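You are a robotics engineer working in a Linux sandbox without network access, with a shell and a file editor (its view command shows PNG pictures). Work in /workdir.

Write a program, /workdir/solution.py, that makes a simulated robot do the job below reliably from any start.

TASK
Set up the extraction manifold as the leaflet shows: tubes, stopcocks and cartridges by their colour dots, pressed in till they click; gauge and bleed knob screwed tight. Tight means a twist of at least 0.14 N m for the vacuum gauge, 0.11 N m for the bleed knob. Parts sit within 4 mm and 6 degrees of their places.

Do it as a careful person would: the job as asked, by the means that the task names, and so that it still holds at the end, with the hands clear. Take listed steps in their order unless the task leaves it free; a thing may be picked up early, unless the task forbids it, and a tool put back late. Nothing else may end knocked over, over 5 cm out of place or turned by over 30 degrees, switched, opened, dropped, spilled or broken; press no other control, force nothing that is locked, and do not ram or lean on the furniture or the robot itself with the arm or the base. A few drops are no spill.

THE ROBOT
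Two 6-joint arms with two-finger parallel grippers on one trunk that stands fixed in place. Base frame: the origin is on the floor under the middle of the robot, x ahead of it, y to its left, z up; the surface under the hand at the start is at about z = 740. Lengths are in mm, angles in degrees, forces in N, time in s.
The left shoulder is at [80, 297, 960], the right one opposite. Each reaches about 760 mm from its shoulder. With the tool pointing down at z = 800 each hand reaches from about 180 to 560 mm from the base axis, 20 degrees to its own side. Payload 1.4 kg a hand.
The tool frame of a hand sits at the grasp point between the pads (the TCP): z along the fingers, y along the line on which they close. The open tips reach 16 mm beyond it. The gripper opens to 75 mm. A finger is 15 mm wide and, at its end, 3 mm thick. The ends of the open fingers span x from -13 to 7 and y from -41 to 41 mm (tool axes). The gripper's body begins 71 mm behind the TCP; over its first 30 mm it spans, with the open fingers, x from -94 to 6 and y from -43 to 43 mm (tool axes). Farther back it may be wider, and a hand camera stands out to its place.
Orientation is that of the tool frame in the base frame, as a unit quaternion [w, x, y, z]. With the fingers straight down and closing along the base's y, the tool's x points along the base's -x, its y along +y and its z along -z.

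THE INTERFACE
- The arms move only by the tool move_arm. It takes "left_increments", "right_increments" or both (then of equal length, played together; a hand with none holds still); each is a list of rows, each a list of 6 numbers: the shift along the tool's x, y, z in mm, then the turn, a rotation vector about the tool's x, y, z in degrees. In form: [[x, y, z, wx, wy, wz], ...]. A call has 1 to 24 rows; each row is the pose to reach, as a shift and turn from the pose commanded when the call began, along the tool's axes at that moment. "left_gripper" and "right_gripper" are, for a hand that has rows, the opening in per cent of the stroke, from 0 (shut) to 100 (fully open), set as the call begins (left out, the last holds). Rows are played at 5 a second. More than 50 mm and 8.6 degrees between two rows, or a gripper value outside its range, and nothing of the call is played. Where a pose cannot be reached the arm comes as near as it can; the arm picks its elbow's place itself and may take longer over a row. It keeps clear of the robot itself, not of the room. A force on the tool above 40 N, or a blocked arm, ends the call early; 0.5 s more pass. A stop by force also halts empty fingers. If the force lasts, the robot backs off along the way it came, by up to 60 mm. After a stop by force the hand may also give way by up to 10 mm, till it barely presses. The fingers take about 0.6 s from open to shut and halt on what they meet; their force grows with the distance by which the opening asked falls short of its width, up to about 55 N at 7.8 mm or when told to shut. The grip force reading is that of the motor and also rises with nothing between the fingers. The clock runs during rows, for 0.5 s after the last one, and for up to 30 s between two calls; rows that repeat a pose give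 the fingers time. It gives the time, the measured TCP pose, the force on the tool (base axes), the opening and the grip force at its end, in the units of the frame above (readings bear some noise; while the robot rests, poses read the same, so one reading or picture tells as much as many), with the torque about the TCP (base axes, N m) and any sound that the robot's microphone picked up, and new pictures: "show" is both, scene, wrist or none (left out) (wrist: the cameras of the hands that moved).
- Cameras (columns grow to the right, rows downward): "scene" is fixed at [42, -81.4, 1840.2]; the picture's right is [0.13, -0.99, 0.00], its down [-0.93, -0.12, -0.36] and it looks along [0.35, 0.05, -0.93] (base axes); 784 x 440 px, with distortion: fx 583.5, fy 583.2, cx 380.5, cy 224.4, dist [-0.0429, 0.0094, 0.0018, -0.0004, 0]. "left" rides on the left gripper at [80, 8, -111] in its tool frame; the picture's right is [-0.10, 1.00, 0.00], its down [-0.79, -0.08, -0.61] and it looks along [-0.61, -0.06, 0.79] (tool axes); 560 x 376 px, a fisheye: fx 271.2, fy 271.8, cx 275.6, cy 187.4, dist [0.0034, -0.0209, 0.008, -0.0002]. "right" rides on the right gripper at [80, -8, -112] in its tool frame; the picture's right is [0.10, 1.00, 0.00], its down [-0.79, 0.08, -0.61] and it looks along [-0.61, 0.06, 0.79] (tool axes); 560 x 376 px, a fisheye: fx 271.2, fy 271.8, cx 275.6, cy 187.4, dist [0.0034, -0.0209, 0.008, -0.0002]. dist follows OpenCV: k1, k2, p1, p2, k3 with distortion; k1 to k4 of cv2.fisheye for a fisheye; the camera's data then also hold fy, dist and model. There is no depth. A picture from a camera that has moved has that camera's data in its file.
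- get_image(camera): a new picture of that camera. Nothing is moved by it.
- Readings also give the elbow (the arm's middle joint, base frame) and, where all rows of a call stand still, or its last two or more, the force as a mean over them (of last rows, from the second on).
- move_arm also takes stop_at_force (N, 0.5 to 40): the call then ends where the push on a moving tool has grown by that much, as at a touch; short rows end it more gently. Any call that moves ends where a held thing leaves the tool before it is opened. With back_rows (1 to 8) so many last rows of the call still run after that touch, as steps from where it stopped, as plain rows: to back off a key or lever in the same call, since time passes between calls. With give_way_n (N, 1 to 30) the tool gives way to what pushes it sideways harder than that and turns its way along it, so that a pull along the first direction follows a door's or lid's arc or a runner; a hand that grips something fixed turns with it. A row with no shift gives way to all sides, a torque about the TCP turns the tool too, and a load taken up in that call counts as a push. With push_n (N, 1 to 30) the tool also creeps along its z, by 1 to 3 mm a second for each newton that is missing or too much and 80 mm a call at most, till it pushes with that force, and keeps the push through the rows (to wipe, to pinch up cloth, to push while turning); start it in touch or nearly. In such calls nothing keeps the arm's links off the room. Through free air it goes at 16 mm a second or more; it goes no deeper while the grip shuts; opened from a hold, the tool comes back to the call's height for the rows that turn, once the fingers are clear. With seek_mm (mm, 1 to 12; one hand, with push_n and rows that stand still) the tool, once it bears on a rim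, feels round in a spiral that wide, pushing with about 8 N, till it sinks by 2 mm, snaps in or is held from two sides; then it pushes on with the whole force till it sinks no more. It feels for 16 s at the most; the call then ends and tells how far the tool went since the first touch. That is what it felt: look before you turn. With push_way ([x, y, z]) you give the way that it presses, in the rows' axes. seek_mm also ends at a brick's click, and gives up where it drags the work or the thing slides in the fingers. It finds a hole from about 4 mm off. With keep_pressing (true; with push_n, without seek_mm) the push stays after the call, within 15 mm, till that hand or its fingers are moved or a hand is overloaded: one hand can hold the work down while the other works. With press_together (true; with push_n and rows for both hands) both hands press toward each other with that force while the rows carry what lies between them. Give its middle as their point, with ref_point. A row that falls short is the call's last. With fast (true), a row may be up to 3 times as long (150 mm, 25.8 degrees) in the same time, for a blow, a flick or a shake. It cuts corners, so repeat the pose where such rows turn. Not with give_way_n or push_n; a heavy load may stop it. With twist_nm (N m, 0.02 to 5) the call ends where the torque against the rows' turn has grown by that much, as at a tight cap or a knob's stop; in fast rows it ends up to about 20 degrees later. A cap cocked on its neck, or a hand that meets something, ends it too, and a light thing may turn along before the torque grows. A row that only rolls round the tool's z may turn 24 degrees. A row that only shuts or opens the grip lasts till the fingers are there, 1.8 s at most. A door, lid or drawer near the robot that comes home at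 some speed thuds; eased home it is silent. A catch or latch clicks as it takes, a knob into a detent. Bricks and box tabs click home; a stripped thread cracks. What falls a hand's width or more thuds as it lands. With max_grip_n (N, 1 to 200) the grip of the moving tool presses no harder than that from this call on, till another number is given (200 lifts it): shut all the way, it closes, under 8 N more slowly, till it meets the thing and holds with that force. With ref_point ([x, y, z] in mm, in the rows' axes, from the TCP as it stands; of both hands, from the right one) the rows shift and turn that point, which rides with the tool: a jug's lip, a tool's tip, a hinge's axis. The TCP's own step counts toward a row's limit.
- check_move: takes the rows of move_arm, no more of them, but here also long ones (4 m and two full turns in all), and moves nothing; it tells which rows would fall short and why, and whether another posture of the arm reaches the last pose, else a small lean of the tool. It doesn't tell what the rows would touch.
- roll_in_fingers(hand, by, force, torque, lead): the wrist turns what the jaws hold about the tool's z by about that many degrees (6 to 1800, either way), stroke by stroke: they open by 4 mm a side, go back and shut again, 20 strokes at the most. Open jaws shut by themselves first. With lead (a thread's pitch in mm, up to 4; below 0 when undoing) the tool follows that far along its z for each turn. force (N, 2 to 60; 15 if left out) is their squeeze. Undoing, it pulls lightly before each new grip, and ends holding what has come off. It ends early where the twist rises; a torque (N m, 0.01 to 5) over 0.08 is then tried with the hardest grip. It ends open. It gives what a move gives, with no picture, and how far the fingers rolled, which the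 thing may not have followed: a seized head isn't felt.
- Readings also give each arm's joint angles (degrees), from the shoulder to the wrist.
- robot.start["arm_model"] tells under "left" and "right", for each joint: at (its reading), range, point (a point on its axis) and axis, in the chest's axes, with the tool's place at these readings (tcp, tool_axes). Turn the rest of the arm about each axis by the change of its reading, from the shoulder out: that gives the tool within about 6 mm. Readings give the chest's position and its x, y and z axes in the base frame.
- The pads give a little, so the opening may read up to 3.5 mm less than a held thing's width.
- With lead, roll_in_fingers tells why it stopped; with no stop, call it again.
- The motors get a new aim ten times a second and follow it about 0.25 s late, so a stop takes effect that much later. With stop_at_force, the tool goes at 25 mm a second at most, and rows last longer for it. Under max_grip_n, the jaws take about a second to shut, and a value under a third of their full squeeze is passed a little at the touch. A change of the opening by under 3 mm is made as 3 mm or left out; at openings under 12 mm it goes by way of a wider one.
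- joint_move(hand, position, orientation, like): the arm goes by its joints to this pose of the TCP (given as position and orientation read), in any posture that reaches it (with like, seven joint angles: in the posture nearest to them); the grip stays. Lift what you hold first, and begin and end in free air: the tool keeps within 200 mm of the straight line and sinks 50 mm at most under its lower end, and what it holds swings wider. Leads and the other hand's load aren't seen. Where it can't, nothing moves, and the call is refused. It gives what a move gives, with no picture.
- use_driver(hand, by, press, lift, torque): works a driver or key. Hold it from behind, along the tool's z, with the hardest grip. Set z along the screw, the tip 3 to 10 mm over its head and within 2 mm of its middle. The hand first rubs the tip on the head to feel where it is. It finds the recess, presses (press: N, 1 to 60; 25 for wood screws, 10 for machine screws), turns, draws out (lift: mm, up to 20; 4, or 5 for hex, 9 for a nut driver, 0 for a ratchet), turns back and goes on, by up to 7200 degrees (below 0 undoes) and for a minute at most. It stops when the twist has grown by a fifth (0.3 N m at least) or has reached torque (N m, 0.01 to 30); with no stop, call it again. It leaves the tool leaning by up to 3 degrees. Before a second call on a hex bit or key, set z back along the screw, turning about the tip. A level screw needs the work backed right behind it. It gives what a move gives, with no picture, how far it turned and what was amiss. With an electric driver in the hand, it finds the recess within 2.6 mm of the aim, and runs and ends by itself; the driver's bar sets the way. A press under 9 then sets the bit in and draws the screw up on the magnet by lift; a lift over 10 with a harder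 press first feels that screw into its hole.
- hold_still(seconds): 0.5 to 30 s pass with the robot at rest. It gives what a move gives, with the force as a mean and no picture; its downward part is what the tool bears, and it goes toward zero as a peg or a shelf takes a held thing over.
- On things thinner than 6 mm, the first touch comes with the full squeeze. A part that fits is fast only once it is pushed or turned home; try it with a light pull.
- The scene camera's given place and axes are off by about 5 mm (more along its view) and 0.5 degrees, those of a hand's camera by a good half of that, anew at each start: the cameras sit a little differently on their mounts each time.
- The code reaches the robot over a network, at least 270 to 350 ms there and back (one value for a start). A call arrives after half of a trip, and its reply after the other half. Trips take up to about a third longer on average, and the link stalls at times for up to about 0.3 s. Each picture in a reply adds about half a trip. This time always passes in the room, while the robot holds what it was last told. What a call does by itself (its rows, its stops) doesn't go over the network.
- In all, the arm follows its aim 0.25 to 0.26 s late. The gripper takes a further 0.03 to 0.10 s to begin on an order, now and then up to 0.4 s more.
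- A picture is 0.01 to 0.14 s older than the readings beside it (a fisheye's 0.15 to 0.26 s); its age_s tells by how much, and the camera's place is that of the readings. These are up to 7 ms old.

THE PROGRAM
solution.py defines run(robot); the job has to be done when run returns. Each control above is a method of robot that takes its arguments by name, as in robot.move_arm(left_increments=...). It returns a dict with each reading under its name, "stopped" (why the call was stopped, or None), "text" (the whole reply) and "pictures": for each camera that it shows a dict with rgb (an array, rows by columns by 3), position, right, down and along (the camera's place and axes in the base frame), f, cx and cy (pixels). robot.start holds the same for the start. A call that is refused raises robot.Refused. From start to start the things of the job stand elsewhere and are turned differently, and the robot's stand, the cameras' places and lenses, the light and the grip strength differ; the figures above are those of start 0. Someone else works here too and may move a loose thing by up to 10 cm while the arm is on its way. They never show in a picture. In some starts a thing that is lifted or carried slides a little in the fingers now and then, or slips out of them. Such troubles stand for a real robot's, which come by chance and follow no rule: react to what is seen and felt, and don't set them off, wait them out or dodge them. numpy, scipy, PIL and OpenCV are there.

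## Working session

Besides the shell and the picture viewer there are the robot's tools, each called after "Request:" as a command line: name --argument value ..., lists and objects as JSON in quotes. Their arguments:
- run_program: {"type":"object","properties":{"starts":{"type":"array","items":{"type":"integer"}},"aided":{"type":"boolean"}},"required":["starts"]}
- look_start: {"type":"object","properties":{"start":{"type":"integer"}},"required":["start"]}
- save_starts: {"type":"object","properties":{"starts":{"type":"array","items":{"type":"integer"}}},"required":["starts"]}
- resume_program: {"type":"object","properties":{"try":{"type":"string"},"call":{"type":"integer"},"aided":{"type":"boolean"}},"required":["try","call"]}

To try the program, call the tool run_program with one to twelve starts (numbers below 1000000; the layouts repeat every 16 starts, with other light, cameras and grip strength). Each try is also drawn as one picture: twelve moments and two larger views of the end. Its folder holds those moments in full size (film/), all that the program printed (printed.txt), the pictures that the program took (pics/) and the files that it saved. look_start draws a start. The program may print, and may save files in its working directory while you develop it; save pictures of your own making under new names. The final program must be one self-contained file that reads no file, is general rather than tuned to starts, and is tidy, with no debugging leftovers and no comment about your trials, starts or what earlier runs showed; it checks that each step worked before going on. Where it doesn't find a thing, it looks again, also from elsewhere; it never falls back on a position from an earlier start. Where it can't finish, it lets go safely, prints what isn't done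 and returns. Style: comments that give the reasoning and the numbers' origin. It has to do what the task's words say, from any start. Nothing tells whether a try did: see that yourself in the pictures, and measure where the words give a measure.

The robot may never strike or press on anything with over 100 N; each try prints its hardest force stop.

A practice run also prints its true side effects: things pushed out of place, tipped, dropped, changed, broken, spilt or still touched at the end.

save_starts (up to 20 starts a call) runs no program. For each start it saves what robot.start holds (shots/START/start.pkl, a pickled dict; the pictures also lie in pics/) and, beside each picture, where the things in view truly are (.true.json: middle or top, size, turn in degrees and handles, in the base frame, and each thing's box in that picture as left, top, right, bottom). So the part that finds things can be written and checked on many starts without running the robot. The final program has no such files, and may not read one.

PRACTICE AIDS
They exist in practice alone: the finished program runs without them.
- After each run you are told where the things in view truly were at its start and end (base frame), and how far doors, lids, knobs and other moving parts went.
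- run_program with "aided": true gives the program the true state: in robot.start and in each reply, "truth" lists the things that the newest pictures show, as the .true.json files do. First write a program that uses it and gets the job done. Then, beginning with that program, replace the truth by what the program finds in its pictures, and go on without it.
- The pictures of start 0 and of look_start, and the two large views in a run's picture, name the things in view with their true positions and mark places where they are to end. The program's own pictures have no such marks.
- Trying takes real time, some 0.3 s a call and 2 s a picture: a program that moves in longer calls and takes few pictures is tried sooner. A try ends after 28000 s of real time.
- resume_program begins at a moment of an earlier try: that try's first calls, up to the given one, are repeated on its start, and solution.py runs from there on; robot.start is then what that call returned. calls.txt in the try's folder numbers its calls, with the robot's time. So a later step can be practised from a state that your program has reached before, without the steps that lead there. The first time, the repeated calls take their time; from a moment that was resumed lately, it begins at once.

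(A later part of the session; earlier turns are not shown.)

```bash
cd /workdir; wc -l src/*.py; ls runs | tail -12; cat src/a_base.py src/h_scout.py
```

```text
   103 src/a_base.py
   127 src/b_shapes.py
   152 src/b_things.py
   299 src/c_vision.py
   129 src/d_arm.py
    58 src/e_world.py
   390 src/f_plan.py
   238 src/g_belief.py
   289 src/h_scout.py
   213 src/i_hands.py
   175 src/j_job.py
  2173 total
020_start1
021_start1
022_start0
022_start13
023_start11
023_start12
023_start15
023_start2
023_start3
023_start5
023_start6
023_start8
"""Sets up the extraction manifold with two arms.

Every thing has a model: edges that the cameras match, and solids that the hands keep clear of.
A hand's picture gives the true place of that hand among the things, so each grip and each
insertion is aimed from a picture taken just before it. Lengths are in mm, angles in degrees.
"""
import contextlib
import functools
import itertools
from types import SimpleNamespace

import cv2
import numpy as np
from scipy.ndimage import minimum_filter
from scipy.optimize import linear_sum_assignment
from scipy.sparse.csgraph import dijkstra
from scipy.spatial.transform import Rotation

BENCH = 740.0
HANDS = ('left', 'right')
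EX, EY, EZ = np.eye(3)


class Trouble(Exception):
    """A step that did not work out."""


class Impasse(Trouble):
    """A step that will not work out by trying it again at once."""


# ---------------------------------------------------------------- poses

def turn(axis, angle):
    """Rotation matrix about the axis 0, 1 or 2. This and the next two also work on arrays."""
    c, s = np.cos(np.radians(angle)), np.sin(np.radians(angle))
    i, j = (axis + 1) % 3, (axis + 2) % 3
    matrix = np.zeros(np.shape(angle) + (3, 3))
    matrix[..., axis, axis] = 1
    matrix[..., i, i] = matrix[..., j, j] = c
    matrix[..., i, j], matrix[..., j, i] = -s, s
    return matrix


def pose(place=(0, 0, 0), axes=np.eye(3)):
    matrix = np.zeros((np.shape(place)[:-1] or axes.shape[:-2]) + (4, 4))
    matrix[..., :3, :3], matrix[..., :3, 3], matrix[..., 3, 3] = axes, place, 1
    return matrix


def spun(axis, angle, place=(0, 0, 0)):
    return pose(place, turn(axis, angle))


def inverse(T):
    return pose(-T[:3, :3].T @ T[:3, 3], T[:3, :3].T)


def apply(T, points):
    return np.asarray(points, float) @ T[:3, :3].T + T[:3, 3]


def from_row(row):
    """Pose of a shift and a rotation vector, as in a row of move_arm."""
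    return pose(row[:3], Rotation.from_rotvec(row[3:], degrees=True).as_matrix())


def to_row(T):
    return np.r_[T[:3, 3], Rotation.from_matrix(T[:3, :3]).as_rotvec(degrees=True)]


def nudged(T, row):
    """A pose shifted, and turned about its own origin, by a row in the base's axes."""
    return pose(T[:3, 3] + row[:3], from_row(row)[:3, :3] @ T[:3, :3])


def apart(A, B):
    """Distance and angle between two poses."""
    row = to_row(inverse(A) @ B)
    return np.linalg.norm(row[:3]), np.linalg.norm(row[3:])


def unit(v):
    return v / (np.linalg.norm(v, axis=-1, keepdims=True) + 1e-12)


def heading(v):
    return np.degrees(np.arctan2(v[1], v[0]))


def angle_between(a, b):
    return np.degrees(np.arccos(np.clip(unit(a) @ unit(b), -1, 1)))


def raised(T, height):
    return pose((0, 0, height)) @ T


def tool_pose(place, azimuth, lean):
    """Fingers down, closing level, their tips swung forward by lean toward the azimuth."""
    return pose(place, turn(2, azimuth) @ turn(1, 180 - lean))




# ---------------------------------------------------------------- finding things

# The large things, and how well each tells the camera's pose.
LANDMARKS = {'tank': 1.0, 'tray': 1.0, 'rack': 1.0, 'lid': 1.2, 'stand': 0.3, 'leaflet': 0.2}
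# The merit that a thing in good view reaches and that other things taken for it do not.
CONVINCING = dict(tank=110, tray=150, rack=110, lid=140, stand=68, leaflet=52,
                  gauge=36, knob=18, cartridge=18, tube=18, stopcock=12, plug=12)
# The survey: rings round the shoulder (radius, lean) and the first joint's angles on each. At 990
# the hand is over all but the leaflet, which stands beyond the outer ring.
TOUR = ((210, 0, (-45, 5, 55)), (310, 5, (45, 15, -15, -45)), (400, 22, (-25, 5, 35)))
PARKED = np.array([-50, *TUCKED])


class Sighting:
    """A place at which a view seems to show a thing."""

    def __init__(self, view, fit, start):
        self.view, self.fit, self.start = view, fit, start
        self.share, self.count = fit.last['share'], fit.last['count']
        self.merit = self.count * (1.6 - 0.6 / self.share)
        self.pose = nudged(start, fit.change(1))


class Scout:
    """Moves the arms through free air and keeps the world up to date from their pictures."""

    def __init__(self, robot):
        self.world = World()
        self.belief = Belief(self.world)
        self.arms = {hand: Arm(robot, hand, self.belief) for hand in HANDS}

    def offer(self, fit, edges, at, spread, screens, least):
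        origin = pose(at[:3, 3])
        return fit.add(moved(inverse(origin) @ at, edges), origin, spread, screens=screens, least=least)

    def match(self, view, focus=()):
        """Fit the known things to a view and learn from it. Gives the fit and the things seen."""
        world, belief, hand = self.world, self.belief, view.arm.hand
        belief.arrive(hand, view.joints)
        picture, tool, camera = view.picture(), view.tool(), inverse(view.camera())
        fit = Fit(picture, tool, view.arm.mount, 1.3 * belief.spread(hand, view.joints))
        screens = world.screens(more=view.load.solids(tool @ view.hold, False) if view.load else ())
        shown = {}
        for thing in world.placed():
            points = apply(camera @ thing.pose, thing.edges[:, POINT])
            if thing.seat is None and (thing in focus or thing.kind not in RESTS):
                shown[thing] = (picture.shows(points) & (np.linalg.norm(points, axis=1) < 600)).mean()
        seen = {}
        # Large things in full view come first: they are hard to mistake, and narrow the search.
        for thing in sorted(shown, key=lambda t: -shown[t] * LANDMARKS.get(t.kind, 0)):
            if shown[thing] > 0.2:
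                belief.loosen(thing, np.array([0.2, 0.2, 0, 0, 0, 0.1]) * (thing is not world.tank))
                spread = 1.3 * belief.spread(thing) + (0.4, 0.4, 0.2, 0.1, 0.1, 0.3)
                number = self.offer(fit, world.edges(thing, focus), thing.pose, spread, screens, 0.55)
                if number:
                    seen[thing] = number
        if seen:
            belief.learn(hand, view.joints, fit, seen)
        if view.load:
            self.match_load(view, picture)
        return fit, seen

    def match_load(self, view, picture):
        """See how a thing lies in the hand: between flat pads it can slide, swing about the closing line and roll.

        A large slide is only believed if it explains the picture clearly better than a small one.
        """
        arm, thing, grasp, best, least = view.arm, view.load, view.arm.grasp, None, 0
        pads = spun(1, heading(grasp[[2, 0], 2]), (0, 0, 8))
        edges, roll = moved(inverse(pads) @ grasp, thing.edges), 8 if thing.kind == 'stopcock' else 0.7
        # Anything may lie behind a held thing, so its pale parts can as well be the darker side of an edge.
        edges[edges[:, TINT].min(1) > 0, EITHER] = 1
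        screens = self.world.screens(more=thing.solids(view.tool() @ grasp, False))
        # A thing that was gripped askew may or may not have squared itself to the pads.
        askew = 1 + 35 * abs(grasp[1, 2])
        for spread in ((1.2, 0.5, 0.7, askew, 2.5, roll), (4, 0.5, 4, askew, 8, roll)):
            fit = Fit(picture, view.tool(), arm.mount, [0] * 6)
            if fit.add(edges, pads, spread, True, screens, 0.4, view.gap) and fit.last['count'] > least:
                best, arm.hold = fit, fit.pose(1) @ inverse(pads) @ grasp
                arm.grasp = arm.hold if least else grasp
            least = 1.25 * fit.last['count'] + 4
        return best

    def scan(self, view, thing, area=AREA):
        """Search a view for a thing that rests on the bench. Gives sightings, the best first."""
        world, picture, camera = self.world, view.picture(), view.camera()
        without = [thing] + world.riders(thing)
        taken = Solids([s for t in world.placed(without) for s in t.solids(clear=t is not world.tank)])
        edges, found = world.edges(thing), []
        # What the camera's pose may be off by shows as a thing that floats or leans.
        doubt = self.belief.spread(view.arm.hand, view.joints)
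        spread = [4, 4, 2 + doubt[:3].max(), *[0.5 + doubt[3:].max()] * 2, 8 if thing.kind in RESTS else 2.5]
        for rest in RESTS.get(thing.kind, [pose()]):
            if thing.kind in RESTS:
                headings = [0] if abs(rest[2, 2]) > 0.9 else range(0, 360, 9)
            else:
                headings = range(-135, -45, 2) if thing is world.leaflet else range(0, 360, 4)
            for T in candidates(picture, camera, edges, thing.marks(), rest, area, taken, headings):
                fit = Fit(picture, view.tool(), view.arm.mount, [0.1] * 3 + [0.01] * 3)
                if self.offer(fit, edges, T @ rest, spread, world.screens(without, thing.solids(T @ rest, False)), 0.45):
                    found.append(Sighting(view, fit, T @ rest))
        return sorted(found, key=lambda sighting: -sighting.merit)

    def accept(self, thing, sighting):
        view = sighting.view
        thing.seat, thing.depth, thing.astray = None, 0.0, False
        self.world.put(thing, sighting.start)
        self.belief.loosen(thing, (40, 40, 0.3, 0.1, 0.1, 10), kept=0)
        self.belief.arrive(view.arm.hand, view.joints)
        self.belief.learn(view.arm.hand, view.joints, sighting.fit, {thing: 1})

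    def settle(self, thing, site, spin):
        """Note that a thing now stands at a site. The rack and the lid have play in the tank, so they stay their own."""
        self.world.put(thing, site.place() @ spin)
        thing.seat, thing.depth, thing.astray = None if thing.kind in LANDMARKS else site.seat, site.depth, False
        self.belief.loosen(thing, (1.2, 1.2, 1, 0.1, 0.1, 0.4) if site.seat else (3, 3, 0.3, 0.1, 0.1, 3), kept=0)

    def travel(self, arm, end, opening=None):
        """Move an arm to a posture or a pose, after the other one has got out of the way."""
        for other in self.arms.values():
            if other is not arm and np.abs(other.joints - PARKED).max() > 10 and end is not PARKED:
                self.travel(other, PARKED)
        end = posture(arm.hand, end) if end.ndim == 2 else end
        load, opening = (skin(arm.load.solids(arm.hold)), None) if arm.load else (None, opening)
        way = find_way(arm.hand, posture(arm.hand, arm.place()), end, arm.gap, load, self.world.obstacles(), opening)
        arm.refuge = 0.0
        for k, joints in enumerate(way[1:], 2):
            arm.swing(joints, opening=opening if k == len(way) else None)
        arm.refuge = arm.place()[2, 3]

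    def tour(self, move):
        """Pictures of the whole bench from both hands."""
        views = []
        for arm in (self.arms['right'], self.arms['left']):
            for radius, lean, swings in TOUR:
                for swing in swings:
                    joints = posture(arm.hand, tool_pose(shoulder(arm.hand) + (radius, 0, 30), 0, lean))
                    move(arm, np.r_[swing, joints[1:]], opening=STROKE)
                    views.append(arm.view())
            move(arm, PARKED)
        return views

    def look_at(self, point, skip=0):
        """Point a hand at a spot from close by; `skip` passes over the views that were best."""
        options, solids, screens = [], self.world.obstacles(), self.world.screens()
        glass = Solids(self.world.tank.solids() if self.world.tank.pose is not None else [])
        for hand, aside, lean, distance in itertools.product(HANDS, range(-90, 91, 30), (0, 20, 40), (100, 150, 220)):
            T = tool_pose(point, heading(point - shoulder(hand)) + aside, lean) @ pose((0, 0, -distance))
            joints, eye = posture(hand, T), apply(T, self.arms[hand].mount[:3, 3])
            if leeway(joints).min() > 5 and clearance(hand, joints, STROKE, solids) > 20:
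                hidden = [screened(point[None], eye, some, 0, 25)[0] for some in (screens, glass)]
                options.append((strain(joints) + distance / 25 + abs(lean - 25) / 15 + 20 * hidden[0] + 3 * hidden[1], hand, T))
        chosen = []
        for _, hand, T in sorted(options, key=lambda option: option[0]):
            if all(apart(T, other)[1] > 45 for _, other in chosen):
                chosen.append((hand, T))
        if not chosen:
            raise Trouble('no hand can look there')
        hand, T = chosen[skip % len(chosen)]
        self.travel(self.arms[hand], T, STROKE)
        return self.arms[hand].view()

    def inspect(self, thing, point, radius, tries=2):
        """Look for a thing round a spot from close by, and take it into the world if it is there."""
        area = [(max(middle - radius, low), min(middle + radius, high)) for middle, (low, high) in zip(point, AREA)]
        for skip in range(tries):
            view = self.look_at(np.array([*point[:2], BENCH + (20 if thing.kind in RESTS else 80)]), skip)
            self.match(view)
            sightings = self.scan(view, thing, area)
            if sightings and sightings[0].merit >= CONVINCING[thing.kind]:
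                self.accept(thing, sightings[0])
                self.match(view, [thing])
                return True
        return False

    def search(self, thing, views):
        """Find a thing in the views of a tour: whatever looks like it gets a closer look."""
        doubtful, tried = [], []

        def holds(sighting):
            middle = apply(sighting.pose, thing.edges[:, POINT].mean(0))
            if any(np.linalg.norm(middle - other) < 25 for other in tried):
                return False
            tried.append(middle)
            return self.inspect(thing, middle, 50 if thing.kind in RESTS else 170)

        for view in views:
            for sighting in self.scan(view, thing)[:2]:
                if sighting.merit >= 0.8 * CONVINCING[thing.kind] and sighting.share > 0.75 and holds(sighting):
                    return
                doubtful.append(sighting)
        if not any(holds(sighting) for sighting in sorted(doubtful, key=lambda s: -s.merit)[:8]):
            raise Trouble(f'the {thing.name} is not to be seen')

    def confirm(self, arm, thing):
        """Check from the hand's picture that a thing, or the tray that it stands in, has not been moved."""
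        loose = thing if thing.seat is None else thing.seat
        fit, seen = self.match(arm.view(), [thing])
        if loose is self.world.tank or loose.depth or loose.vouched:
            return
        if loose not in seen or fit.items[seen[loose] - 1]['share'] < 0.65:
            before = loose.pose
            self.relocate(loose)
            # Found at the same place, it is only hard to see from here.
            loose.vouched = apart(before, loose.pose)[0] < 6
            raise Trouble(f'the {loose.name} was not seen where it had been')

    def stands_in(self, site):
        """Whether a picture shows the site's thing standing there."""
        thing = site.thing
        fit = self.match(self.look_at(site.own.high.max(0) * EZ + site.at[:3, 3] * (1, 1, 0)))[0]
        screens = self.world.screens(more=thing.solids(site.place(), False))
        return bool(self.offer(fit, thing.edges, site.place(), (1, 1, 2, 2, 2, 2), screens, 0.6))

    def relocate(self, thing, sites=()):
        """Find a thing again: in a hole that it may have dropped into, near its last place, or anywhere."""
        middle = apply(thing.pose, thing.edges[:, POINT].mean(0))
        for arm in self.arms.values():
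            arm.withdraw()
        for site in sites:
            if site.seat and np.hypot(*(thing.pose - site.at)[:2, 3]) < 15 and self.stands_in(site):
                self.settle(thing, site, pose())
                return
        if not self.inspect(thing, middle, 140 if thing.kind in RESTS else 250):
            views = self.tour(self.travel)
            for view in views:
                self.match(view)
            self.search(thing, views)

    def read_tray(self, views):
        """Tell by their bands' colours which parts stand in which holes of the tray."""
        world = self.world
        holes = [(kind, world.tray.pose @ pose((x, y, z))) for kind, (y, z, _) in TRAY_ROWS.items() for x in TRAY_X]
        screens = world.screens(more=[s for kind, T in holes for s in Thing(kind).solids(T)])
        votes, counts = np.zeros((len(holes), len(COLOURS))), np.full(len(holes), 1e-6)
        for view in views:
            picture, camera = view.picture(), view.camera()
            for k, (kind, T) in enumerate(holes):
                radius, low, high = BANDS[kind]
                toward = heading(camera[:3, 3] - T[:3, 3])
                band = np.array([T[:3, 3] + turn(2, toward + side) @ (radius, 0, z)
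                                 for side in (-35, 0, 35) for z in np.linspace(low + 2, high - 2, 4)])
                seen = apply(inverse(camera), band[~screened(band, camera[:3, 3], screens)])
                seen = seen[picture.shows(seen) & (np.linalg.norm(seen, axis=1) < 450)]
                votes[k] += [picture.is_colour(picture.project(seen), colour).sum() for colour in COLOURS]
                counts[k] += len(seen)
        shares = votes / counts[:, None]
        for row, kind in enumerate(TRAY_ROWS):
            table = shares[6 * row:6 * row + 6].T
            for part, colour, hole in zip(world.parts[kind], *linear_sum_assignment(-table)):
                part.paint(COLOURS[colour])
                if table[colour, hole] > 0.3:
                    part.pose, part.seat = holes[6 * row + hole][1], world.tray
        world.plug.pose, world.plug.seat = holes[12 + shares[12:].max(1).argmin()][1], world.tray
        for part in world.riders(world.tray):
            part.depth = TRAY_TOP - (part.pose - world.tray.pose)[2, 3]
        world.stocked = True

    def survey(self):
        world = self.world
        self.arms['left'].swing(PARKED)
        views = self.tour(lambda arm, joints, **options: arm.swing(joints, **options))
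        for arm in self.arms.values():
            arm.calibrate([view for view in views if view.arm is arm])
        large, best = [getattr(world, kind) for kind in LANDMARKS], {}
        for view in views:
            self.match(view)
            for thing in large:
                for sighting in self.scan(view, thing)[:1] if thing.pose is None else ():
                    if sighting.merit >= CONVINCING[thing.kind] and sighting.share > 0.8:
                        self.accept(thing, sighting)
                    elif thing not in best or sighting.merit > best[thing].merit:
                        best[thing] = sighting
        if world.leaflet.pose is None and world.leaflet in best:
            self.accept(world.leaflet, best[world.leaflet])
        for view in views:
            self.match(view)
        for thing in large:
            if thing.pose is None:
                self.search(thing, views)
        close = self.look_at(apply(world.tray.pose, (0, -10, 100)))
        self.match(close)
        self.read_tray(views + [close])
        for thing in world.things:
            if thing.pose is None:
                self.search(thing, views)
        world.mark_borders()
```

```bash
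cd /workdir; cat src/c_vision.py src/e_world.py
```

```text
# ---------------------------------------------------------------- pictures

# The middle and half width of each hue, and its least saturation; the bench is a dull blue.
HUES = {'red': (0, 12, 0.3), 'orange': (22, 11, 0.45), 'yellow': (47, 13, 0.33), 'green': (137, 24, 0.25),
        'teal': (182, 17, 0.2), 'blue': (228, 11, 0.45), 'purple': (269, 20, 0.25)}


class Picture:
    """One picture with its lens; `place` is the camera's pose as the robot gives it."""

    def __init__(self, data):
        self.rgb = np.asarray(data['rgb'])
        self.size = np.array(self.rgb.shape[1::-1])
        self.focal = np.array([data['f'], data['fy']])
        self.centre = np.array([data['cx'], data['cy']])
        self.dist = list(data['dist'])
        self.fisheye = data['model'] == 'fisheye'
        axes = np.column_stack([data['right'], data['down'], data['along']])
        self.place = pose(data['position'], Rotation.from_matrix(axes).as_matrix())
        image = self.rgb.astype(np.float32)
        self.sharp = cv2.GaussianBlur(image, (0, 0), 0.7)
        soft = cv2.GaussianBlur(image, (0, 0), 1.5 if self.fisheye else 1.1)
        self.slopes = np.dstack(np.gradient(soft, axis=(1, 0))).reshape(-1, 6)
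        self.hsv = cv2.cvtColor(self.sharp / 255, cv2.COLOR_RGB2HSV).reshape(-1, 3)
        self.hidden = np.zeros(self.rgb.shape[:2], np.uint8)

    def bend(self, flat):
        """The lens law of OpenCV, on angles (fisheye) or tangents."""
        k, r2 = self.dist, (flat ** 2).sum(-1, keepdims=True)
        if self.fisheye:
            return flat * (1 + r2 * (k[0] + r2 * (k[1] + r2 * (k[2] + r2 * k[3]))))
        p = np.array([k[3], k[2]])
        r2 = np.minimum(r2, 2)
        radial = 1 + r2 * (k[0] + r2 * (k[1] + r2 * k[4]))
        return flat * (radial + 2 * (flat @ p)[..., None]) + r2 * p

    def project(self, points):
        """Pixels of points given in the camera's frame."""
        side, depth = points[..., :2], points[..., 2:]
        if self.fisheye:
            off = np.linalg.norm(side, axis=-1, keepdims=True) + 1e-9
            flat = side / off * np.minimum(np.arctan2(off, depth), 1.4)
        else:
            flat = side / np.maximum(depth, 1)
        return self.bend(flat) * self.focal + self.centre

    def rays(self, pixels):
        bent = (np.asarray(pixels, float) - self.centre) / self.focal
        flat = bent.copy()
        for _ in range(8):
            flat += bent - self.bend(flat)
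        off = np.linalg.norm(flat, axis=-1, keepdims=True) + 1e-9
        angle = off if self.fisheye else np.arctan(off)
        return np.concatenate([flat / off * np.sin(angle), np.cos(angle)], -1)

    def cells(self, pixels):
        whole = np.clip(np.rint(pixels).astype(np.int32), 0, self.size - 1)
        return whole[..., 1] * self.size[0] + whole[..., 0]

    def shows(self, points, between=False):
        """Which of these points lie in the picture, in the lens's field and not behind the hand."""
        pixels = self.project(points)
        return (((pixels > 4) & (pixels < self.size - 5)).all(-1) & (unit(points)[..., 2] > 0.5)
                & (self.hidden.ravel()[self.cells(pixels)] <= between))

    def hide(self, points, front=False):
        """Rule out what a convex body covers; only a front part hides what is between the pads."""
        pixels = np.rint(self.project(points[unit(points)[:, 2] > 0.2])).astype(np.int32)
        if len(pixels) > 2:
            hull = cv2.convexHull(pixels)
            cv2.fillConvexPoly(self.hidden, hull, 1 + front)
            cv2.polylines(self.hidden, [hull], True, 1 + front, 1 if front else 7)

    def is_colour(self, pixels, colour):
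        """Whether these pixels have the colour; 'pale' is anything well brighter than most of them."""
        hue, depth, value = self.hsv[self.cells(pixels)].T
        if colour == 'pale':
            return value > 1.3 * np.percentile(value, 35)
        middle, width, least = HUES[colour]
        return (np.abs((hue - middle + 180) % 360 - 180) < width) & (depth > least) & (value > 0.2)

    def normals(self, view, edges):
        """Pixels of the edges, and the direction across each that points to its inner side."""
        pixels = self.project(apply(view, edges[:, POINT]))
        along = unit(self.project(apply(view, edges[:, POINT] + edges[:, ALONG] / 2)) - pixels)
        inward = self.project(apply(view, edges[:, POINT] + edges[:, INWARD] / 2)) - pixels
        across = along[:, ::-1] * [-1, 1]
        return pixels, across * np.where((across * inward).sum(1) < 0, -1, 1)[:, None]

    def agreement(self, pixels, across, edges):
        """-1 to 1: whether the picture changes at these pixels as each edge says it should."""
        weights = (across[:, :, None] * edges[:, None, TINT]).reshape(-1, 6).astype(np.float32)
        return saturated(np.einsum('...k,...k', self.slopes[self.cells(pixels)], weights), edges, 4)

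    def find_edges(self, pixels, across, edges, reach):
        """The step nearest to each pixel, across its edge, and whether there is one at all."""
        steps = np.arange(-reach - 1, reach + 1.1, 0.5)
        profile = 0
        for side in (-1, 0, 1):
            at = (pixels + side * across[:, ::-1] * [-1, 1])[:, None] + across[:, None] * steps[:, None]
            profile = profile + cv2.remap(self.sharp, at.astype(np.float32), None, cv2.INTER_CUBIC,
                                          borderMode=cv2.BORDER_REPLICATE) / 3
        profile = (profile * edges[:, None, TINT]).sum(2)
        slope = profile[:, 2:] - profile[:, :-2]
        slope = np.where(edges[:, EITHER, None], np.abs(slope), slope)
        before, here, after = slope[:, :-2], slope[:, 1:-1], slope[:, 2:]
        peaks = np.where((here >= before) & (here > after) & (here > 3), here, 0)
        best = np.arange(len(pixels)), (peaks * np.exp(-0.5 * (steps[2:-2] / reach) ** 2)).argmax(1)
        bow = np.minimum(before[best] - 2 * here[best] + after[best], -1e-6)
        offset = steps[2:-2][best[1]] + np.clip((before[best] - after[best]) / bow, -1, 1) / 4
        return pixels + across * offset[:, None], peaks[best] > 0


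def saturated(change, edges, knee):
    """A change of colour as a vote, so that one strong stray edge counts no more than a right one."""
    vote = change / (np.abs(change) + knee)
    return np.where(edges[:, EITHER], np.abs(vote) - 0.2, vote)


def facing(edges, eye):
    """Which edges can be seen from a point given in their own frame."""
    sight = unit(eye - edges[:, POINT])
    return (((sight * edges[:, SHOWN]).sum(-1) > edges[:, LEAST])
            & ((sight * edges[:, TURNED]).sum(-1) <= 0))


def screened(points, eye, screens, depth=0.8, first=3.0):
    """Whether the line of sight to each point runs through a solid, by more than the depth."""
    steps = np.r_[first, np.arange(6, 40, 4), np.arange(40, 130, 7), np.arange(130, 420, 25)]
    probes = points[:, None] + unit(eye - points)[:, None] * steps[:, None]
    return screens.distance(probes.reshape(-1, 3), 3).reshape(len(points), -1).min(1) < -depth


class Fit:
    """Least-squares fit of the camera's pose and of things' poses to the edges in one picture.

    The unknowns are rows (shift and turn), each with a prior spread: one for the frame that
    carries the camera, and one for each thing. Things in the camera's own hand move with it.
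    """

    def __init__(self, picture, carrier, mount, spread):
        self.picture, self.mount = picture, mount
        self.priors, self.spreads = [carrier], [np.array(spread, float)]
        self.rows = np.zeros((1, 6))
        self.items = []
        self.covariance = np.eye(6)

    def pose(self, k):
        return self.priors[k] @ from_row(self.change(k))

    def camera(self):
        return self.pose(0) @ self.mount

    def change(self, k):
        return self.rows[k] * self.spreads[k]

    def view(self, k):
        return inverse(self.mount if self.items[k - 1]['held'] else self.camera()) @ self.pose(k)

    def linearise(self, k, points):
        """Pixels of a thing's points, and how they move with each unknown (in its spreads)."""
        view = self.view(k)
        seen = apply(view, points)
        pixels = self.picture.project(seen)
        lens = np.stack([self.picture.project(seen + 0.01 * e) - pixels for e in np.eye(3)], -1) * 100

        def moves(frame, local):
            shift = lens @ frame[:3, :3]
            return np.concatenate([shift, np.radians(np.cross(local[:, None], shift))], -1)

        slopes = np.zeros((len(points), 2, len(self.rows), 6))
        slopes[:, :, k] = moves(view, points) * self.spreads[k]
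        if not self.items[k - 1]['held']:
            slopes[:, :, 0] = -moves(inverse(self.mount), apply(self.mount, seen)) * self.spreads[0]
        return pixels, slopes.reshape(len(points), 2, -1)

    def visible(self, k):
        item, view = self.items[k - 1], self.view(k)
        edges = item['edges']
        edges = edges[facing(edges, inverse(view)[:3, 3])]
        between = np.abs(apply(self.pose(k), edges[:, POINT])[:, 1]) < item['gap'] / 2 + 1.5
        edges = edges[self.picture.shows(apply(view, edges[:, POINT]), between & item['held'])]
        if item['screens'] is not None and len(edges):
            # The screens were placed round the thing's expected pose, so the test is made there.
            at = self.priors[0] @ self.priors[k] if item['held'] else self.priors[k]
            edges = edges[~screened(apply(at, edges[:, POINT]), apply(at, inverse(view)[:3, 3]), item['screens'])]
        return edges

    def solve(self, tolerance):
        for _ in range(3):
            normal, right = np.eye(self.rows.size), -self.rows.ravel()
            for k, item in enumerate(self.items, 1):
                points, found, across = item['matches']
                if len(points):
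                    pixels, slopes = self.linearise(k, points)
                    slopes = np.einsum('ni,nij->nj', across, slopes)
                    item['misses'] = ((found - pixels) * across).sum(1)
                    # Neighbouring samples of an edge share their errors, hence a whole pixel each.
                    weights = 1 / (1 + (item['misses'] / tolerance) ** 2) / max(1.0, tolerance) ** 2
                    # Glare makes a whole thing look about 0.4 px larger or smaller; that is solved for too.
                    swell, total = weights @ slopes, weights.sum() + 1 / 0.4 ** 2
                    normal = normal + slopes.T @ (slopes * weights[:, None]) - np.outer(swell, swell) / total
                    right = right + slopes.T @ (weights * item['misses']) - swell * (weights @ item['misses']) / total
            self.covariance = np.linalg.inv(normal)
            self.rows = self.rows + (self.covariance @ right).reshape(-1, 6)

    def search(self, k):
        """Try the ways in which the thing may lie off in the picture, on a grid about 3 px fine."""
        edges = self.visible(k)
        edges = edges[::len(edges) // 110 + 1]
        pixels, slopes = self.linearise(k, edges[:, POINT])
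        across = self.picture.normals(self.view(k), edges)[1]
        root = np.linalg.cholesky(self.covariance)
        _, sizes, ways = np.linalg.svd(slopes.reshape(2 * len(edges), -1) @ root, full_matrices=False)
        sizes = sizes[:5] / np.sqrt(len(edges))
        step = 2.5 if self.picture.fisheye else 1.5
        while np.prod(2 * (2.7 * sizes // step) + 1) > 25000:
            step *= 1.1
        grid = np.stack(np.meshgrid(*[np.arange(-(2.7 * s // step), 2.7 * s // step + 1) * step / (s + 1e-9)
                                      for s in sizes]), -1).reshape(-1, len(sizes))
        grid = grid[(grid ** 2).sum(1) < 11]
        changes = grid @ ways[:len(sizes)] @ root.T
        tried = pixels + (changes @ slopes.reshape(2 * len(edges), -1).T).reshape(len(grid), -1, 2)
        scores = self.picture.agreement(tried, across, edges).mean(1) - 0.006 * (grid ** 2).sum(1)
        self.rows = self.rows + changes[scores.argmax()].reshape(-1, 6)

    def add(self, edges, prior, spread, held=False, screens=None, least=0.5, gap=0.0):
        """Match one more thing. Gives its number, or None if too few of its edges are found."""
        before = self.rows, self.covariance
        item = dict(edges=edges, held=held, gap=gap, screens=screens, share=0.0, count=0)
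        self.items.append(item)
        self.priors.append(prior)
        self.spreads.append(np.array(spread, float) + 1e-3)
        self.rows = np.vstack([self.rows, np.zeros(6)])
        self.covariance = np.eye(self.rows.size)
        self.covariance[:-6, :-6] = before[1]
        k = len(self.items)
        if len(self.visible(k)) >= 10:
            self.search(k)
            for reach in (5, 3.5, 2.5, 2) if self.picture.fisheye else (3, 2, 1.5):
                shown = self.visible(k)
                if len(shown) < 10:
                    item['share'] = 0.0
                    break
                pixels, across = self.picture.normals(self.view(k), shown)
                found, there = self.picture.find_edges(pixels, across, shown, reach)
                item['matches'], item['misses'] = (shown[there, POINT], found[there], across[there]), np.zeros(0)
                self.solve(reach / 4)
                item['count'] = int((np.abs(item['misses']) < (1.0 if self.picture.fisheye else 0.6)).sum())
                item['share'] = item['count'] / len(shown)
        self.last = item
        if item['share'] >= least and item['count'] >= 8:
            return k
        for kept in (self.items, self.priors, self.spreads):
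            kept.pop()
        self.rows, self.covariance = before
        return None


def candidates(picture, camera, edges, marks, rest, area, screens, headings):
    """The likeliest few placings of a thing that rests in this way somewhere in the area.

    Each spot of the right colour is tried as one of the thing's marks, at each of the headings.
    """
    view, eye = inverse(camera), camera[:3, 3]
    edges, image, found = moved(rest, edges), picture.sharp.reshape(-1, 3), []
    for point, colour in marks:
        point = apply(rest, point)
        spots = np.stack(np.meshgrid(np.arange(*area[0], 4.0), np.arange(*area[1], 4.0), BENCH + point[2]), -1)
        spots = spots[np.linalg.norm(spots - eye, axis=-1) < 600]
        spots = spots[picture.shows(apply(view, spots))]
        if len(spots):
            spots = spots[picture.is_colour(picture.project(apply(view, spots)), colour)]
        if len(spots) * len(headings) > 300000:
            spots = spots[(np.rint((spots[:, :2] - spots[0, :2]) / 4) % 2 == 0).all(1)]
        if len(spots):
            spots = spots[~screened(spots, eye, screens, -2, 0.1)]
        for angle in headings if len(spots) else ():
            axes = turn(2, angle)
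            origins = spots - axes @ point
            # A few edges weed out most spots; all of them then rank the rest.
            for count, kept in ((16, 40), (90, 3)):
                shown = edges[facing(edges, (eye - np.median(origins, 0)) @ axes)]
                some = shown[np.linspace(0, len(shown) - 1, min(count, len(shown))).astype(int)]
                steps = some[:, POINT] + np.array([3.0, -3.0])[:, None, None] * some[:, INWARD]
                seen = apply(view, origins)[:, None, None] + steps @ (view[:3, :3] @ axes).T
                colours = image[picture.cells(picture.project(seen.astype(np.float32)))]
                votes = saturated(((colours[:, 0] - colours[:, 1]) * some[:, TINT]).sum(-1), some, 15)
                scores = votes.sum(1) / max(len(some), 10)
                best = np.argsort(-scores)[:kept]
                origins, scores = origins[best], scores[best]
            found += [(score, pose(origin, axes)) for score, origin in zip(scores, origins)]
    chosen = []
    for score, T in sorted(found, key=lambda pair: -pair[0])[:60]:
        if score > 0.15 and len(chosen) < 3 and all(max(apart(T, other)) > 15 for other in chosen):
            chosen.append(T)
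    return chosen


# ---------------------------------------------------------------- the bench

# Where things of this job can lie: within the arms' reach, short of the next bench's kit.
AREA = ((160, 900), (-740, 680))
# The bench top, and the robot's plate, mast and arm columns out to where check_move refuses a pose.
FURNITURE = [block((0, 1500), (-1500, 1500), (BENCH - 200, BENCH - 1)), block((-150, 174), (-424, 424), (790, 855)),
             block((-150, 40), (-70, 70), (855, 1600))] + [rod(71, 855, 1010, *shoulder(hand)[:2]) for hand in HANDS]


class World:
    """All things, where they are believed to be."""

    def __init__(self):
        for kind in ('tank', 'rack', 'lid', 'leaflet', 'tray', 'stand', 'gauge', 'knob', 'plug'):
            setattr(self, kind, Thing(kind))
        self.parts = {kind: [Thing(kind) for _ in COLOURS] for kind in TRAY_ROWS}
        self.things = [self.tank, self.rack, self.lid, self.leaflet, self.tray, self.stand, self.gauge,
                       self.knob, self.plug] + sum(self.parts.values(), [])
        self.stocked = False
        self.borders, self.mishaps = None, []

    def placed(self, without=()):
        """Things with a known place; one that fell from a hand has none."""
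        return [t for t in self.things if t.pose is not None and t.holder is None and t not in without
                and not (t.astray and t.pose[2, 3] > BENCH + 30)]

    def riders(self, thing):
        return [t for t in self.things if t.seat is thing]

    def put(self, thing, T):
        """Give a thing a new pose; what stands in it goes along."""
        for rider in self.riders(thing) if thing.pose is not None else ():
            rider.pose = T @ inverse(thing.pose) @ rider.pose
        thing.pose = T

    def obstacles(self, without=()):
        return Solids(FURNITURE + [s for t in self.placed(without) for s in t.solids()])

    def bad_luck(self, poses):
        """A cost for tool poses like those in which something went wrong, so that a new try differs."""
        return sum(4 * (np.linalg.norm((poses - T)[..., :3, 3], axis=-1) < 50)
                   * (np.linalg.norm((poses - T)[..., :3, :3], axis=(-2, -1)) < 0.5) for T in self.mishaps)

    def mark_borders(self):
        solids = self.screens()
        self.borders = solids.low.min(0)[:2], solids.high.max(0)[:2]

    def screens(self, without=(), more=()):
        return Solids([s for t in self.placed(without) for s in t.solids(clear=False)] + list(more))

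    def edges(self, thing, without=()):
        """A thing's own edges, with those of the parts in it where these stand in plain view."""
        if thing is self.tray and not self.riders(thing):
            filled = [moved(pose((x, y, z)), Thing(kind).edges) for kind, (y, z, _) in TRAY_ROWS.items()
                      for x in TRAY_X[:5]]
            return np.vstack([thing.edges] + [edges[edges[:, 2] > 45] for edges in filled] * (not self.stocked))
        riders = [r for r in self.riders(thing) if r not in without and thing in (self.tray, self.lid)]
        return np.vstack([thing.edges] + [moved(inverse(thing.pose) @ r.pose, r.edges) for r in riders])
```

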